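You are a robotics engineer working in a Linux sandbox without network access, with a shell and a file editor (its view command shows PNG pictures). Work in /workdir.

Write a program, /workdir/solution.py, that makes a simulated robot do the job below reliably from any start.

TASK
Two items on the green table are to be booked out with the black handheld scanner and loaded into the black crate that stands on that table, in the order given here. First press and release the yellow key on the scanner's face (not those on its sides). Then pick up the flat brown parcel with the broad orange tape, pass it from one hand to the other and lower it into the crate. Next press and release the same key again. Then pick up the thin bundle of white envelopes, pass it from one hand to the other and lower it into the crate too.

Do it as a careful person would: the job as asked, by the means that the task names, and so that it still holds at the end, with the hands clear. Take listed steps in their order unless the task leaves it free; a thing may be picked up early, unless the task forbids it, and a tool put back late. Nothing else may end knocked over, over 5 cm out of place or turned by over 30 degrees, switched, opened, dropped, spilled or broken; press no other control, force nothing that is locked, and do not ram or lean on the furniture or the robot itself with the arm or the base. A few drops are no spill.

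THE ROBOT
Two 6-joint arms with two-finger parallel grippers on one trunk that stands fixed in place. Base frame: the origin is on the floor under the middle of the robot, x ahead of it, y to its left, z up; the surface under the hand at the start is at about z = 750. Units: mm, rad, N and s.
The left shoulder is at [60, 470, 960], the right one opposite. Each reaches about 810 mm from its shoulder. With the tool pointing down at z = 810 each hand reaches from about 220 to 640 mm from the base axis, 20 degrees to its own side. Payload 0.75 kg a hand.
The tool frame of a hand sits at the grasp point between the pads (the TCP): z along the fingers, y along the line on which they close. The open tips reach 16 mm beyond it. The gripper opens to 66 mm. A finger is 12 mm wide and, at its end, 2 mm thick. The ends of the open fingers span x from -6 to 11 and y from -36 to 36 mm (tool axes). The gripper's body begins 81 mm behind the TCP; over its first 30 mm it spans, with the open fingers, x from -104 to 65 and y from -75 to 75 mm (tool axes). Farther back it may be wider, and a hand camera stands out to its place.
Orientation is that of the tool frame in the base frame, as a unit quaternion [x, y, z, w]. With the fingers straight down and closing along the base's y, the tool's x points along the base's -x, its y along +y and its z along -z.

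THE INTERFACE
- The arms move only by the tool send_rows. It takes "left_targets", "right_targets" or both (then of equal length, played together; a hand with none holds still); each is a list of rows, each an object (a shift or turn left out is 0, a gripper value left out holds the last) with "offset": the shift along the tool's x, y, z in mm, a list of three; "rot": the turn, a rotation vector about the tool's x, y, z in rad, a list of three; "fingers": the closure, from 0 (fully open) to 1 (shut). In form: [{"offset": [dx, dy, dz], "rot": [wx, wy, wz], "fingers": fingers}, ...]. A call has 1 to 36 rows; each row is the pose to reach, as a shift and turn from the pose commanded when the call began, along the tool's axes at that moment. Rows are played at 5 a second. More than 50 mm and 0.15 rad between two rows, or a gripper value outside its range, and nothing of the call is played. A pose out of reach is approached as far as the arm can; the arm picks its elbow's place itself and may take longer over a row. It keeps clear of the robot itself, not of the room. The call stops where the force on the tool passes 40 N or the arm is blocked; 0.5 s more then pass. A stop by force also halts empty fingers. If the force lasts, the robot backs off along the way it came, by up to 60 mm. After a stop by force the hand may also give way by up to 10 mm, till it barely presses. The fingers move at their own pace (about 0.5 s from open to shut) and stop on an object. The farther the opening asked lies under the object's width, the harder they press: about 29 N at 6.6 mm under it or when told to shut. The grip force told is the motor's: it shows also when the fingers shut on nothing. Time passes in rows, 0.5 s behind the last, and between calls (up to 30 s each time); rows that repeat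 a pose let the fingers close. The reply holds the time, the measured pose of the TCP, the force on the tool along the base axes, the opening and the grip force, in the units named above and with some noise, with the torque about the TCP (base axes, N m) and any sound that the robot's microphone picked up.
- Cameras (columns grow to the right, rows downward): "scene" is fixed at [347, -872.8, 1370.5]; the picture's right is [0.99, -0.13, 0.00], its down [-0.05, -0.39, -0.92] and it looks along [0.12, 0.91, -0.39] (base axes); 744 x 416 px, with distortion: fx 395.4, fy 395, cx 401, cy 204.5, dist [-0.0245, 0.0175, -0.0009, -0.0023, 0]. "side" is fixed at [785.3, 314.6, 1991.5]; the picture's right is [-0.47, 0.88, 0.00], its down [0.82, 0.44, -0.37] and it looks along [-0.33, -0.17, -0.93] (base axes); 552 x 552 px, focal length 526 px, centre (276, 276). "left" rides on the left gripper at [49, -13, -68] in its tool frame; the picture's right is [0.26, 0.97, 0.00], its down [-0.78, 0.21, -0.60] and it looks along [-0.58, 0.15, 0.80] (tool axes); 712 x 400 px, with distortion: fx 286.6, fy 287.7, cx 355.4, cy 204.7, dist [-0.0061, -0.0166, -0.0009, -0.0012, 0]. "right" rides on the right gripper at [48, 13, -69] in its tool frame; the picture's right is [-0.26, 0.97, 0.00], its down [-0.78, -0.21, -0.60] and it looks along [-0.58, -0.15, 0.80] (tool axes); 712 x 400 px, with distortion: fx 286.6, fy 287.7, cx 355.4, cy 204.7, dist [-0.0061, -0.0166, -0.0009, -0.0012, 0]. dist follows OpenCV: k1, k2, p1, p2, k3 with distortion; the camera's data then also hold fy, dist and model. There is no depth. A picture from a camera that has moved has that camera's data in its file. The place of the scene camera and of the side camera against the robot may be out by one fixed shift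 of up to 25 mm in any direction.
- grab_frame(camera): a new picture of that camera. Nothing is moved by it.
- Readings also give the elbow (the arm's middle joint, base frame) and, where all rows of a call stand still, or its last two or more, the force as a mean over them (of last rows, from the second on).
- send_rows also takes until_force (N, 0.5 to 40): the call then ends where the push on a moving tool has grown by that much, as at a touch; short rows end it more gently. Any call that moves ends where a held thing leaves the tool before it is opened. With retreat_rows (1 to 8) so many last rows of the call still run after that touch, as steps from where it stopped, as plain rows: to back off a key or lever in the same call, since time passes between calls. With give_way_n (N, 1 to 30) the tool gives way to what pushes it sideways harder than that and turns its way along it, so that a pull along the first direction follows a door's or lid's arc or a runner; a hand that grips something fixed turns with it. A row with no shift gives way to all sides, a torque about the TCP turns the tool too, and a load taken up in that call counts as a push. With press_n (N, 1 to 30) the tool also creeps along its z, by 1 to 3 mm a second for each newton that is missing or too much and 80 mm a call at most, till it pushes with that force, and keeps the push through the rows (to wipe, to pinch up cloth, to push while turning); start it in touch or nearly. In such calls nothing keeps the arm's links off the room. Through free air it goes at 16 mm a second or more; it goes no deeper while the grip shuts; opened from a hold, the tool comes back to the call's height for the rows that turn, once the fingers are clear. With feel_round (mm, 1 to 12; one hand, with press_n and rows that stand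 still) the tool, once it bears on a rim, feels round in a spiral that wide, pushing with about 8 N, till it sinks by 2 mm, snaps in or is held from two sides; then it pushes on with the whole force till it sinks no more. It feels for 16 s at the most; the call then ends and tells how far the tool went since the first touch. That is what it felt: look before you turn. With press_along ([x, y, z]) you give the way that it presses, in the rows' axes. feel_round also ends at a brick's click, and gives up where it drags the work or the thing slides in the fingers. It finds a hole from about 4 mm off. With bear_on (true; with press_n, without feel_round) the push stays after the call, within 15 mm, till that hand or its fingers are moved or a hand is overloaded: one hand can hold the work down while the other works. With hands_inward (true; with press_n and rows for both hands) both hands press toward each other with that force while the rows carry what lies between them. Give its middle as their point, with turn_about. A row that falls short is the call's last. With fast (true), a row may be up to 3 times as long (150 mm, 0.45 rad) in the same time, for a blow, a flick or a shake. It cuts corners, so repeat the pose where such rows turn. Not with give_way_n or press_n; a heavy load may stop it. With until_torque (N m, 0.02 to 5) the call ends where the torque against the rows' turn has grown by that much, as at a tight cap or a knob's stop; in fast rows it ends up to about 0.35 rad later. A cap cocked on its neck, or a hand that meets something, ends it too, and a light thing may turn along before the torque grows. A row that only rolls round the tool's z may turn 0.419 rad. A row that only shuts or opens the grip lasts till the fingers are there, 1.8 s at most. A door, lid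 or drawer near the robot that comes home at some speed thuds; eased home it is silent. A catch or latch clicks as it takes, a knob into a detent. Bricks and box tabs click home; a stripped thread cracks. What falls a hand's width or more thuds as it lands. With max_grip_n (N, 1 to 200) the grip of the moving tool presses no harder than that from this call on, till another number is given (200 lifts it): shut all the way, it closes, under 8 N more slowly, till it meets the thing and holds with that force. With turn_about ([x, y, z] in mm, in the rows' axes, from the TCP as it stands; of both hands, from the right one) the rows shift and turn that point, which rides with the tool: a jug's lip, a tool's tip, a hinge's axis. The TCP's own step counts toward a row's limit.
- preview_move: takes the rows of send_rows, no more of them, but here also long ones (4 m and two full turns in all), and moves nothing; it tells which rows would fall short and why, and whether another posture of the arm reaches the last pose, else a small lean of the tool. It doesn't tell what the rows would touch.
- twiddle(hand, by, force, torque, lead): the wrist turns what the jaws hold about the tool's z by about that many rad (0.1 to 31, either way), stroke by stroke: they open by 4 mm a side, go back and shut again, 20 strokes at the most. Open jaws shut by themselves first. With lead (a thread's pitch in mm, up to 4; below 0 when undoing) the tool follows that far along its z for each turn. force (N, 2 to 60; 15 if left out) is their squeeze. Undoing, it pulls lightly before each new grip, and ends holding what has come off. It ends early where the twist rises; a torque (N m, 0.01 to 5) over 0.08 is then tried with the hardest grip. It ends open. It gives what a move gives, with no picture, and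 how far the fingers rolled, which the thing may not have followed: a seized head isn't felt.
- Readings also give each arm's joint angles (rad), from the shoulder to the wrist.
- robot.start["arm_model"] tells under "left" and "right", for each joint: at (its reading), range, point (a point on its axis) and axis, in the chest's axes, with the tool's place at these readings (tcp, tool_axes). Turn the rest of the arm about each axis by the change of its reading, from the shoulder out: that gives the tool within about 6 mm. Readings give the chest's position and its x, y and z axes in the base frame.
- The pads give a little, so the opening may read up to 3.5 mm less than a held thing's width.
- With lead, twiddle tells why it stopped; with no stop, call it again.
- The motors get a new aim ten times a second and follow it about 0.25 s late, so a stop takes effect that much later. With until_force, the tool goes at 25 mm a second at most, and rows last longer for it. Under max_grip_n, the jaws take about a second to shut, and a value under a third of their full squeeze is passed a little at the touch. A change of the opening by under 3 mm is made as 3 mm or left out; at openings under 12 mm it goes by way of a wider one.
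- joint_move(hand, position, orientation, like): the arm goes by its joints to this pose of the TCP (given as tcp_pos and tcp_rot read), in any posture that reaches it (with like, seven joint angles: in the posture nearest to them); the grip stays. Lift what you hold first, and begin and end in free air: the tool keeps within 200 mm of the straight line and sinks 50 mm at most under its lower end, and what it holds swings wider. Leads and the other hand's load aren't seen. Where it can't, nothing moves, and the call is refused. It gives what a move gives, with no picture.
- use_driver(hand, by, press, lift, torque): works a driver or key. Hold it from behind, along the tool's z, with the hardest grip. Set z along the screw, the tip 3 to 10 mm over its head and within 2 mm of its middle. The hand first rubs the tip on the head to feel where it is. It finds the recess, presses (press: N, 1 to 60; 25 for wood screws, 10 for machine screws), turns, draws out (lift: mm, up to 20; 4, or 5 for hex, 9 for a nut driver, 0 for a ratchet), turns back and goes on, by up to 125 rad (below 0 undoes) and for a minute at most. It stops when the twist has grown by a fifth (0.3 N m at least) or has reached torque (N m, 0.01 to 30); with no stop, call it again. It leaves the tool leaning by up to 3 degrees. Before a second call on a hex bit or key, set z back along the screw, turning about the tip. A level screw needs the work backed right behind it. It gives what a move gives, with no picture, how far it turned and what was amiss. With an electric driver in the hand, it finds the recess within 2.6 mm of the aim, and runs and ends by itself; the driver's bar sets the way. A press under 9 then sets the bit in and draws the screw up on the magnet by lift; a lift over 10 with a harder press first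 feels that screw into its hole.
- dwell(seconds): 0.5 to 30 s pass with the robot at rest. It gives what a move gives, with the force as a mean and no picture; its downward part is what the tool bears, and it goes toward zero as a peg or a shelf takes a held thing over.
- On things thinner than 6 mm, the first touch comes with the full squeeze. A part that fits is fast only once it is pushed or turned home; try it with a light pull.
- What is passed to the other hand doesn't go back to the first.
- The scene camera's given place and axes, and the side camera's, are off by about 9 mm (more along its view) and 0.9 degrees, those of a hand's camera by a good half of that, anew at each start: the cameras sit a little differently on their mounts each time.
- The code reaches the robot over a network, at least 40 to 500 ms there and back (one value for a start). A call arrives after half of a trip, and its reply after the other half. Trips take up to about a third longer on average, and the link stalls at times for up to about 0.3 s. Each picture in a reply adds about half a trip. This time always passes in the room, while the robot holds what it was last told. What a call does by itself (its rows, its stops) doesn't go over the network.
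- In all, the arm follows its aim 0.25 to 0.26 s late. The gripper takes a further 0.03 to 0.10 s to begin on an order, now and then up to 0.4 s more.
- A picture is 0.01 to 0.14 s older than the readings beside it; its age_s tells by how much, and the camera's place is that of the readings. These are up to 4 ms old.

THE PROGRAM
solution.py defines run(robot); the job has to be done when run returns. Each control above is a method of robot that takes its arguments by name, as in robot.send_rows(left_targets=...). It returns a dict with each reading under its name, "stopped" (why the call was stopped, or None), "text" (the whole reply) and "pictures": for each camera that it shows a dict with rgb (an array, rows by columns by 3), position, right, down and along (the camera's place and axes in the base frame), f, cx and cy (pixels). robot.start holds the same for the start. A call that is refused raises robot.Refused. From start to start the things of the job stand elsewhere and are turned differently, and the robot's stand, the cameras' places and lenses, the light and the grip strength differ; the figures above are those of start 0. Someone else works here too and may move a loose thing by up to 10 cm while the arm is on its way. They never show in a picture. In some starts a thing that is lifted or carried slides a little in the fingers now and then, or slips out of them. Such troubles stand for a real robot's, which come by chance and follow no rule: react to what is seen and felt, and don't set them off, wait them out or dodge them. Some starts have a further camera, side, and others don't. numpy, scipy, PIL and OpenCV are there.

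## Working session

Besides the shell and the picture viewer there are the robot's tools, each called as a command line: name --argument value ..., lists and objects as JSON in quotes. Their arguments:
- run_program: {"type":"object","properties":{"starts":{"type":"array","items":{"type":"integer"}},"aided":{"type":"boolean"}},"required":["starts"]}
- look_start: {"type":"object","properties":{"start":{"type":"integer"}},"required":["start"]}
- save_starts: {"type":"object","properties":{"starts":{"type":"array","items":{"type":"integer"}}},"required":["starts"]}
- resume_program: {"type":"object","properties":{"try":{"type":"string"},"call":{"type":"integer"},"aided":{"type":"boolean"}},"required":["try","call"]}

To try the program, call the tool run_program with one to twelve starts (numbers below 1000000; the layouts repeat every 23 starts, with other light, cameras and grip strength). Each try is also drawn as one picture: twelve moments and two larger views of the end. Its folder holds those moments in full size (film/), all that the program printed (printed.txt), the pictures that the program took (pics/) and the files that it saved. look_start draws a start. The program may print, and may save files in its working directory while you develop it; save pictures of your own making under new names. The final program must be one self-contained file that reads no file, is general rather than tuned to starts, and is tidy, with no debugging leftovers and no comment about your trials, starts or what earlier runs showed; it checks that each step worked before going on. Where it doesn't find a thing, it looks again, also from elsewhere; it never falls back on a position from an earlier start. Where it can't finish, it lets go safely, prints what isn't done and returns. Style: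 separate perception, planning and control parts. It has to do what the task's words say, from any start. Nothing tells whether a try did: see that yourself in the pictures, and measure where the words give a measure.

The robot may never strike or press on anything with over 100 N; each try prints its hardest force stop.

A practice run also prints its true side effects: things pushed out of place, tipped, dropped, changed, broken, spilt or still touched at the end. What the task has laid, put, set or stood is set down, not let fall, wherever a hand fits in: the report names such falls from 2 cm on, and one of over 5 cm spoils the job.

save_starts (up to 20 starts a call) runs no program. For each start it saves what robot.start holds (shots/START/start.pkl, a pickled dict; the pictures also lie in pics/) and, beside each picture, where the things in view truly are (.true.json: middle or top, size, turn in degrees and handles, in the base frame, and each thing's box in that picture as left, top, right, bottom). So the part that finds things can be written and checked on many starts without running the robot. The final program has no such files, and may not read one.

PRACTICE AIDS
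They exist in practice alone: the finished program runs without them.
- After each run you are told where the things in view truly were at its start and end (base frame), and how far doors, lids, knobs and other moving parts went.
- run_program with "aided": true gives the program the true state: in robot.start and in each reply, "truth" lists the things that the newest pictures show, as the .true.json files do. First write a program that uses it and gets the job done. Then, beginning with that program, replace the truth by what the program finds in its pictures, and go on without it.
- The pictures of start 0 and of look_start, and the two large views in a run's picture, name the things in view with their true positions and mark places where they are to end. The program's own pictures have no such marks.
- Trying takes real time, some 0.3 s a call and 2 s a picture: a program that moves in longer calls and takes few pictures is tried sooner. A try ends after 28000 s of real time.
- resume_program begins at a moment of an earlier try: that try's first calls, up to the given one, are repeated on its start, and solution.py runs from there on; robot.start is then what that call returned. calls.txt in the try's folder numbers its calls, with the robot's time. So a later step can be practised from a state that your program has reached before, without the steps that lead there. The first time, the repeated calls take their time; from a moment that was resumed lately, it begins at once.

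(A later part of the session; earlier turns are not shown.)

run_program --starts '[7016,7018,7020,7022,7024,7026,7028,7030,7032,7034,7036,7038]' --aided false

```text
start 7016: the program ran to its end; ended at 270 s after 137 calls; force stops 0; side effects: none; picture: runs/050_start7016/film.png
truly, at the start (base frame, mm): front scan key middle [410.0, -89.0, 770.0], slid to -0.0 (shut 0.0, open 1.0); orange-taped parcel middle [330.0, -300.0, 890.0], turned -90.0 degrees; upper black crate middle [573.0, 378.0, 901.0], turned -95.0 degrees; bundle of envelopes middle [616.0, -70.0, 848.0], turned 0.0 degrees; big parcel middle [608.0, -338.0, 988.0], turned -66.0 degrees; small upright parcel middle [330.0, -300.0, 812.0], turned -90.0 degrees
truly, at the end (base frame, mm): front scan key middle [410.0, -89.0, 770.0], slid to -0.0 (shut 0.0, open 1.0); orange-taped parcel middle [575.0, 336.0, 772.0], turned -86.0 degrees; upper black crate middle [573.0, 378.0, 901.0], turned -95.0 degrees; bundle of envelopes middle [578.0, 275.0, 794.0], turned 95.0 degrees; big parcel middle [608.0, -338.0, 988.0], turned -66.0 degrees
truly, parts that move: front scan key slides from 0 (shut) to 1 (open) mm: -0 at the start, -0 to 1.2 on the way, -0 at the end; left scan key slides from 0 (shut) to 1 (open) mm: -0 at the start, -0 to -0 on the way, -0 at the end; right scan key slides from 0 (shut) to 1 (open) mm: -0 at the start, -0 to -0 on the way, -0 at the end; scanner power key slides from 0 (shut) to 1 (open) mm: -0 at the start, -0 to -0 on the way, -0 at the end

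start 7018: the program ran to its end; ended at 269 s after 135 calls; force stops 0; side effects: none; picture: runs/050_start7018/film.png
truly, at the start (base frame, mm): front scan key middle [460.0, -189.0, 770.0], slid to -0.0 (shut 0.0, open 1.0); orange-taped parcel middle [380.0, -400.0, 890.0], turned -90.0 degrees; upper black crate middle [657.0, 271.0, 901.0], turned 149.0 degrees; bundle of envelopes middle [666.0, -170.0, 848.0], turned 0.0 degrees; small upright parcel middle [380.0, -400.0, 812.0], turned -90.0 degrees; big parcel middle [658.0, -438.0, 988.0], turned -66.0 degrees
truly, at the end (base frame, mm): front scan key middle [460.0, -189.0, 770.0], slid to -0.0 (shut 0.0, open 1.0); orange-taped parcel middle [636.0, 227.0, 772.0], turned -21.0 degrees; upper black crate middle [657.0, 271.0, 901.0], turned 149.0 degrees; bundle of envelopes middle [698.0, 201.0, 794.0], turned 158.0 degrees; big parcel middle [658.0, -438.0, 988.0], turned -66.0 degrees
truly, parts that move: front scan key slides from 0 (shut) to 1 (open) mm: -0 at the start, -0 to 1.2 on the way, -0 at the end; left scan key slides from 0 (shut) to 1 (open) mm: -0 at the start, -0 to -0 on the way, -0 at the end; right scan key slides from 0 (shut) to 1 (open) mm: -0 at the start, -0 to -0 on the way, -0 at the end; scanner power key slides from 0 (shut) to 1 (open) mm: -0 at the start, -0 to -0 on the way, -0 at the end

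start 7020: the program ran to its end; ended at 322 s after 136 calls; force stops 0; side effects: none; picture: runs/050_start7020/film.png
truly, at the start (base frame, mm): front scan key middle [410.0, -189.0, 770.0], slid to -0.0 (shut 0.0, open 1.0); orange-taped parcel middle [330.0, -400.0, 890.0], turned -90.0 degrees; upper black crate middle [631.0, 147.0, 901.0], turned 0.0 degrees; bundle of envelopes middle [616.0, -170.0, 848.0], turned 0.0 degrees; big parcel middle [608.0, -438.0, 988.0], turned -66.0 degrees; small upright parcel middle [330.0, -400.0, 812.0], turned -90.0 degrees; square parcel middle [596.0, -424.0, 839.0], turned -60.0 degrees
truly, at the end (base frame, mm): front scan key middle [410.0, -189.0, 770.0], slid to -0.0 (shut 0.0, open 1.0); orange-taped parcel middle [622.0, 141.0, 772.0], turned -39.0 degrees; upper black crate middle [631.0, 147.0, 901.0], turned 0.0 degrees; bundle of envelopes middle [659.0, 202.0, 791.0], turned -177.0 degrees; big parcel middle [608.0, -438.0, 988.0], turned -66.0 degrees
truly, parts that move: front scan key slides from 0 (shut) to 1 (open) mm: -0 at the start, -0 to 1.2 on the way, -0 at the end; left scan key slides from 0 (shut) to 1 (open) mm: -0 at the start, -0 to -0 on the way, -0 at the end; right scan key slides from 0 (shut) to 1 (open) mm: -0 at the start, -0 to -0 on the way, -0 at the end; scanner power key slides from 0 (shut) to 1 (open) mm: -0 at the start, -0 to -0 on the way, -0 at the end

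start 7022: the program ran to its end; ended at 295 s after 135 calls; force stops 0; side effects: none; picture: runs/050_start7022/film.png
truly, at the start (base frame, mm): front scan key middle [410.0, -189.0, 770.0], slid to -0.0 (shut 0.0, open 1.0); orange-taped parcel middle [330.0, -400.0, 890.0], turned -90.0 degrees; upper black crate middle [504.0, 282.0, 901.0], turned 7.0 degrees; bundle of envelopes middle [616.0, -170.0, 848.0], turned 0.0 degrees; big parcel middle [608.0, -438.0, 988.0], turned -66.0 degrees; small upright parcel middle [330.0, -400.0, 812.0], turned -90.0 degrees; square parcel middle [596.0, -424.0, 839.0], turned -60.0 degrees
truly, at the end (base frame, mm): front scan key middle [410.0, -189.0, 770.0], slid to -0.0 (shut 0.0, open 1.0); orange-taped parcel middle [546.0, 279.0, 772.0], turned 26.0 degrees; upper black crate middle [504.0, 282.0, 901.0], turned 7.0 degrees; bundle of envelopes middle [600.0, 308.0, 794.0], turned -154.0 degrees; big parcel middle [608.0, -438.0, 988.0], turned -66.0 degrees
truly, parts that move: front scan key slides from 0 (shut) to 1 (open) mm: -0 at the start, -0 to 1.2 on the way, -0 at the end; left scan key slides from 0 (shut) to 1 (open) mm: -0 at the start, -0 to -0 on the way, -0 at the end; right scan key slides from 0 (shut) to 1 (open) mm: -0 at the start, -0 to -0 on the way, -0 at the end; scanner power key slides from 0 (shut) to 1 (open) mm: -0 at the start, -0 to -0 on the way, -0 at the end

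start 7024: the program ran to its end; ended at 254 s after 135 calls; force stops 0; side effects: none; picture: runs/050_start7024/film.png
truly, at the start (base frame, mm): front scan key middle [460.0, -139.0, 770.0], slid to -0.0 (shut 0.0, open 1.0); orange-taped parcel middle [380.0, -350.0, 890.0], turned -90.0 degrees; upper black crate middle [559.0, 306.0, 901.0], turned 1.0 degrees; bundle of envelopes middle [666.0, -120.0, 848.0], turned 0.0 degrees; small upright parcel middle [380.0, -350.0, 812.0], turned -90.0 degrees; big parcel middle [658.0, -388.0, 988.0], turned -66.0 degrees
truly, at the end (base frame, mm): front scan key middle [460.0, -139.0, 770.0], slid to -0.0 (shut 0.0, open 1.0); orange-taped parcel middle [614.0, 298.0, 772.0], turned 0.0 degrees; upper black crate middle [559.0, 306.0, 901.0], turned 1.0 degrees; bundle of envelopes middle [675.0, 305.0, 794.0], turned -179.0 degrees; big parcel middle [658.0, -388.0, 988.0], turned -66.0 degrees
truly, parts that move: front scan key slides from 0 (shut) to 1 (open) mm: -0 at the start, -0 to 1.2 on the way, -0 at the end; left scan key slides from 0 (shut) to 1 (open) mm: -0 at the start, -0 to -0 on the way, -0 at the end; right scan key slides from 0 (shut) to 1 (open) mm: -0 at the start, -0 to -0 on the way, -0 at the end; scanner power key slides from 0 (shut) to 1 (open) mm: -0 at the start, -0 to -0 on the way, -0 at the end

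start 7026: the program ran to its end; ended at 252 s after 131 calls; force stops 0; side effects: none; picture: runs/050_start7026/film.png
truly, at the start (base frame, mm): front scan key middle [460.0, -189.0, 770.0], slid to -0.0 (shut 0.0, open 1.0); orange-taped parcel middle [380.0, -400.0, 890.0], turned -90.0 degrees; upper black crate middle [655.0, 256.0, 901.0], turned -28.0 degrees; bundle of envelopes middle [666.0, -170.0, 848.0], turned 0.0 degrees; small upright parcel middle [380.0, -400.0, 812.0], turned -90.0 degrees; big parcel middle [658.0, -438.0, 988.0], turned -66.0 degrees
truly, at the end (base frame, mm): front scan key middle [460.0, -189.0, 770.0], slid to -0.0 (shut 0.0, open 1.0); orange-taped parcel middle [658.0, 247.0, 772.0], turned -16.0 degrees; upper black crate middle [655.0, 256.0, 901.0], turned -28.0 degrees; bundle of envelopes middle [710.0, 227.0, 794.0], turned 164.0 degrees; big parcel middle [658.0, -438.0, 988.0], turned -66.0 degrees
truly, parts that move: front scan key slides from 0 (shut) to 1 (open) mm: -0 at the start, -0 to 1.2 on the way, -0 at the end; left scan key slides from 0 (shut) to 1 (open) mm: -0 at the start, -0 to -0 on the way, -0 at the end; right scan key slides from 0 (shut) to 1 (open) mm: -0 at the start, -0 to -0 on the way, -0 at the end; scanner power key slides from 0 (shut) to 1 (open) mm: -0 at the start, -0 to -0 on the way, -0 at the end

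start 7028: the program ran to its end; ended at 275 s after 134 calls; force stops 0; side effects: none; picture: runs/050_start7028/film.png
truly, at the start (base frame, mm): front scan key middle [460.0, -139.0, 770.0], slid to -0.0 (shut 0.0, open 1.0); orange-taped parcel middle [380.0, -350.0, 890.0], turned -90.0 degrees; upper black crate middle [677.0, 257.0, 901.0], turned -168.0 degrees; bundle of envelopes middle [666.0, -120.0, 848.0], turned 0.0 degrees; small upright parcel middle [380.0, -350.0, 812.0], turned -90.0 degrees; big parcel middle [658.0, -388.0, 988.0], turned -66.0 degrees
truly, at the end (base frame, mm): front scan key middle [460.0, -139.0, 770.0], slid to -0.0 (shut 0.0, open 1.0); orange-taped parcel middle [670.0, 254.0, 772.0], turned -16.0 degrees; upper black crate middle [677.0, 257.0, 901.0], turned -168.0 degrees; bundle of envelopes middle [732.0, 241.0, 794.0], turned 164.0 degrees; big parcel middle [658.0, -388.0, 988.0], turned -66.0 degrees
truly, parts that move: front scan key slides from 0 (shut) to 1 (open) mm: -0 at the start, -0 to 1.2 on the way, -0 at the end; left scan key slides from 0 (shut) to 1 (open) mm: -0 at the start, -0 to -0 on the way, -0 at the end; right scan key slides from 0 (shut) to 1 (open) mm: -0 at the start, -0 to -0 on the way, -0 at the end; scanner power key slides from 0 (shut) to 1 (open) mm: -0 at the start, -0 to -0 on the way, -0 at the end

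start 7030: the program ran to its end; ended at 270 s after 139 calls; force stops 0; side effects: none; picture: runs/050_start7030/film.png
truly, at the start (base frame, mm): front scan key middle [410.0, -89.0, 770.0], slid to -0.0 (shut 0.0, open 1.0); orange-taped parcel middle [330.0, -300.0, 890.0], turned -90.0 degrees; upper black crate middle [601.0, 360.0, 901.0], turned 158.0 degrees; bundle of envelopes middle [616.0, -70.0, 848.0], turned 0.0 degrees; big parcel middle [608.0, -338.0, 988.0], turned -66.0 degrees; small upright parcel middle [330.0, -300.0, 812.0], turned -90.0 degrees
truly, at the end (base frame, mm): front scan key middle [410.0, -89.0, 770.0], slid to -0.0 (shut 0.0, open 1.0); orange-taped parcel middle [615.0, 311.0, 772.0], turned -25.0 degrees; upper black crate middle [601.0, 360.0, 901.0], turned 158.0 degrees; bundle of envelopes middle [689.0, 341.0, 794.0], turned -170.0 degrees; big parcel middle [608.0, -338.0, 988.0], turned -66.0 degrees
truly, parts that move: front scan key slides from 0 (shut) to 1 (open) mm: -0 at the start, -0 to 1.2 on the way, -0 at the end; left scan key slides from 0 (shut) to 1 (open) mm: -0 at the start, -0 to -0 on the way, -0 at the end; right scan key slides from 0 (shut) to 1 (open) mm: -0 at the start, -0 to -0 on the way, -0 at the end; scanner power key slides from 0 (shut) to 1 (open) mm: -0 at the start, -0 to -0 on the way, -0 at the end

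start 7032: the program ran to its end; ended at 265 s after 138 calls; force stops 0; side effects: none; picture: runs/050_start7032/film.png
truly, at the start (base frame, mm): front scan key middle [460.0, -189.0, 770.0], slid to -0.0 (shut 0.0, open 1.0); orange-taped parcel middle [380.0, -400.0, 890.0], turned -90.0 degrees; upper black crate middle [521.0, 275.0, 901.0], turned -178.0 degrees; bundle of envelopes middle [666.0, -170.0, 848.0], turned 0.0 degrees; small upright parcel middle [380.0, -400.0, 812.0], turned -90.0 degrees; big parcel middle [658.0, -438.0, 988.0], turned -66.0 degrees
truly, at the end (base frame, mm): front scan key middle [460.0, -189.0, 770.0], slid to -0.0 (shut 0.0, open 1.0); orange-taped parcel middle [568.0, 266.0, 772.0], turned 22.0 degrees; upper black crate middle [521.0, 275.0, 901.0], turned -177.0 degrees; bundle of envelopes middle [624.0, 304.0, 794.0], turned -160.0 degrees; big parcel middle [658.0, -438.0, 988.0], turned -66.0 degrees
truly, parts that move: front scan key slides from 0 (shut) to 1 (open) mm: -0 at the start, -0 to 1.2 on the way, -0 at the end; left scan key slides from 0 (shut) to 1 (open) mm: -0 at the start, -0 to -0 on the way, -0 at the end; right scan key slides from 0 (shut) to 1 (open) mm: -0 at the start, -0 to -0 on the way, -0 at the end; scanner power key slides from 0 (shut) to 1 (open) mm: -0 at the start, -0 to -0 on the way, -0 at the end

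start 7034: the program ran to its end; ended at 299 s after 134 calls; force stops 0; side effects: none; picture: runs/050_start7034/film.png
truly, at the start (base frame, mm): front scan key middle [460.0, -189.0, 770.0], slid to -0.0 (shut 0.0, open 1.0); orange-taped parcel middle [380.0, -400.0, 890.0], turned -90.0 degrees; upper black crate middle [608.0, 316.0, 901.0], turned -169.0 degrees; bundle of envelopes middle [666.0, -170.0, 848.0], turned 0.0 degrees; small upright parcel middle [380.0, -400.0, 812.0], turned -90.0 degrees; big parcel middle [658.0, -438.0, 988.0], turned -66.0 degrees
truly, at the end (base frame, mm): front scan key middle [460.0, -189.0, 770.0], slid to -0.0 (shut 0.0, open 1.0); orange-taped parcel middle [652.0, 327.0, 772.0], turned 15.0 degrees; upper black crate middle [608.0, 316.0, 901.0], turned -169.0 degrees; bundle of envelopes middle [711.0, 339.0, 794.0], turned -165.0 degrees; big parcel middle [658.0, -438.0, 988.0], turned -66.0 degrees
truly, parts that move: front scan key slides from 0 (shut) to 1 (open) mm: -0 at the start, -0 to 1.2 on the way, -0 at the end; left scan key slides from 0 (shut) to 1 (open) mm: -0 at the start, -0 to -0 on the way, -0 at the end; right scan key slides from 0 (shut) to 1 (open) mm: -0 at the start, -0 to -0 on the way, -0 at the end; scanner power key slides from 0 (shut) to 1 (open) mm: -0 at the start, -0 to -0 on the way, -0 at the end

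start 7036: the program ran to its end; ended at 278 s after 133 calls; force stops 0; side effects: none; picture: runs/050_start7036/film.png
truly, at the start (base frame, mm): front scan key middle [460.0, -139.0, 770.0], slid to -0.0 (shut 0.0, open 1.0); orange-taped parcel middle [380.0, -350.0, 890.0], turned -90.0 degrees; upper black crate middle [606.0, 356.0, 901.0], turned 173.0 degrees; bundle of envelopes middle [666.0, -120.0, 848.0], turned 0.0 degrees; small upright parcel middle [380.0, -350.0, 812.0], turned -90.0 degrees; big parcel middle [658.0, -388.0, 988.0], turned -66.0 degrees
truly, at the end (base frame, mm): front scan key middle [460.0, -139.0, 770.0], slid to -0.0 (shut 0.0, open 1.0); orange-taped parcel middle [646.0, 327.0, 772.0], turned 11.0 degrees; upper black crate middle [606.0, 356.0, 901.0], turned 173.0 degrees; bundle of envelopes middle [707.0, 327.0, 794.0], turned -169.0 degrees; big parcel middle [658.0, -388.0, 988.0], turned -66.0 degrees
truly, parts that move: front scan key slides from 0 (shut) to 1 (open) mm: -0 at the start, -0 to 1.2 on the way, -0 at the end; left scan key slides from 0 (shut) to 1 (open) mm: -0 at the start, -0 to -0 on the way, -0 at the end; right scan key slides from 0 (shut) to 1 (open) mm: -0 at the start, -0 to -0 on the way, -0 at the end; scanner power key slides from 0 (shut) to 1 (open) mm: -0 at the start, -0 to -0 on the way, -0 at the end

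start 7038: the program ran to its end; ended at 299 s after 134 calls; force stops 0; side effects: none; picture: runs/050_start7038/film.png
truly, at the start (base frame, mm): front scan key middle [460.0, -139.0, 770.0], slid to -0.0 (shut 0.0, open 1.0); orange-taped parcel middle [380.0, -350.0, 890.0], turned -90.0 degrees; upper black crate middle [646.0, 295.0, 901.0], turned -31.0 degrees; bundle of envelopes middle [666.0, -120.0, 848.0], turned 0.0 degrees; small upright parcel middle [380.0, -350.0, 812.0], turned -90.0 degrees; big parcel middle [658.0, -388.0, 988.0], turned -66.0 degrees
truly, at the end (base frame, mm): front scan key middle [460.0, -139.0, 770.0], slid to -0.0 (shut 0.0, open 1.0); orange-taped parcel middle [648.0, 276.0, 772.0], turned -8.0 degrees; upper black crate middle [646.0, 295.0, 901.0], turned -31.0 degrees; bundle of envelopes middle [714.0, 270.0, 794.0], turned 171.0 degrees; big parcel middle [658.0, -388.0, 988.0], turned -66.0 degrees
truly, parts that move: front scan key slides from 0 (shut) to 1 (open) mm: -0 at the start, -0 to 1.2 on the way, -0 at the end; left scan key slides from 0 (shut) to 1 (open) mm: -0 at the start, -0 to -0 on the way, -0 at the end; right scan key slides from 0 (shut) to 1 (open) mm: -0 at the start, -0 to -0 on the way, -0 at the end; scanner power key slides from 0 (shut) to 1 (open) mm: -0 at the start, -0 to -0 on the way, -0 at the end
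```

```bash
cd /workdir; md5sum solution.py; wc -l solution.py; ls runs | tail -15; ls runs/050_start7020
```

```text
bb06fee00bbf8c93cbef85b11bf533bb  solution.py
1447 solution.py
049_start6021
049_start6023
049_start6025
050_start7016
050_start7018
050_start7020
050_start7022
050_start7024
050_start7026
050_start7028
050_start7030
050_start7032
050_start7034
050_start7036
050_start7038
calls.txt
film
film.png
pics
printed.txt
solution.py
```

View /workdir/runs/050_start7020/film.png

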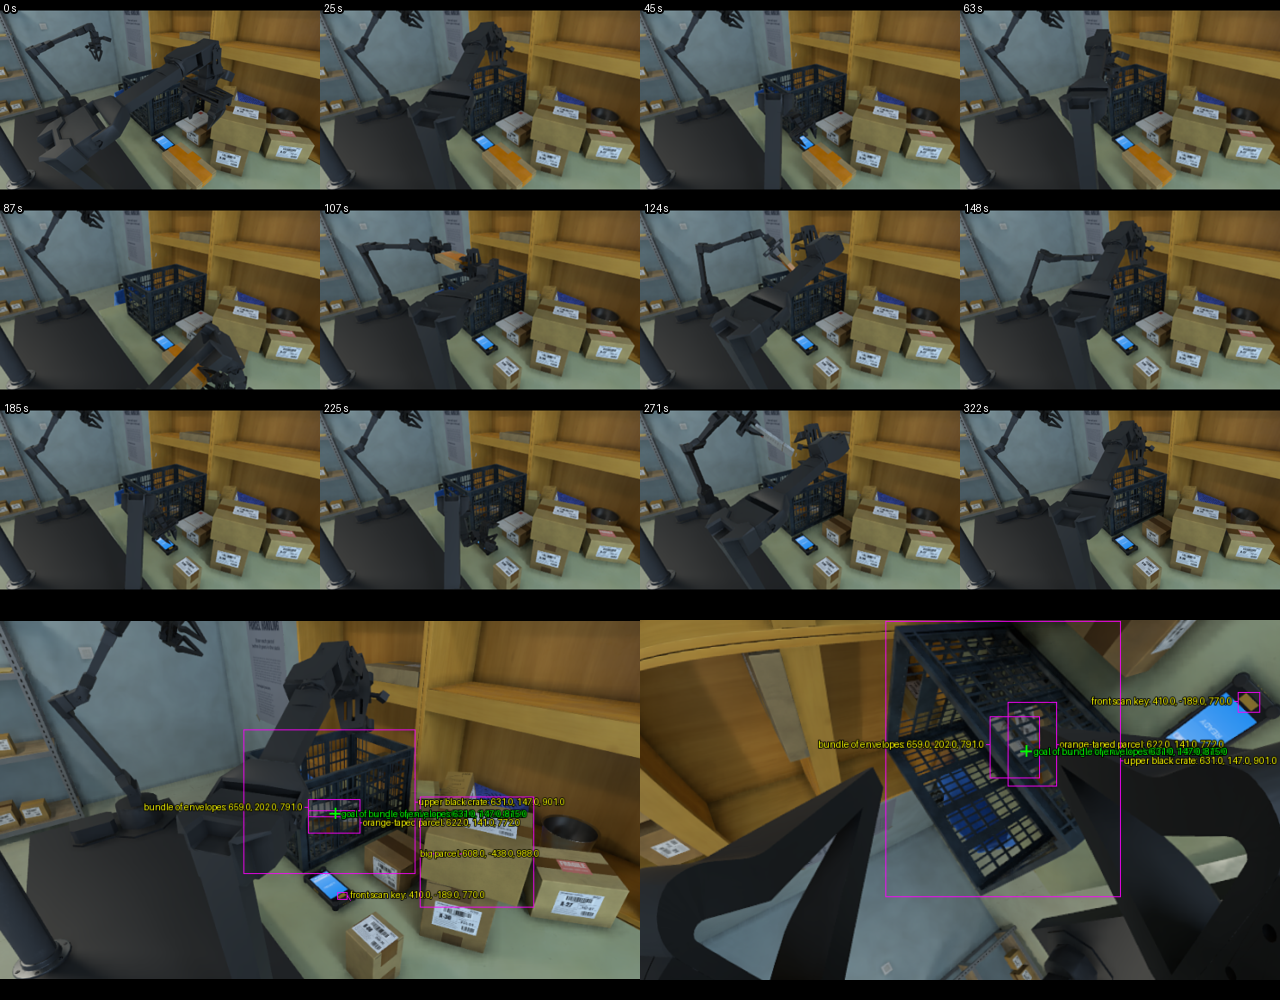

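```bash
cd /workdir; md5sum solution.py runs/050_start*/solution.py | awk '{print $1}' | sort | uniq -c; python3 -m py_compile solution.py && echo compiles; for d in runs/050_start*; do echo "$d: $(tr '\n' '|' < $d/printed.txt | cut -c1-200)"; done
```

```text
     13 bb06fee00bbf8c93cbef85b11bf533bb
compiles
runs/050_start7016: 
runs/050_start7018: 
runs/050_start7020: 
runs/050_start7022: 
runs/050_start7024: 
runs/050_start7026: 
runs/050_start7028: 
runs/050_start7030: 
runs/050_start7032: 
runs/050_start7034: 
runs/050_start7036: 
runs/050_start7038: 
```

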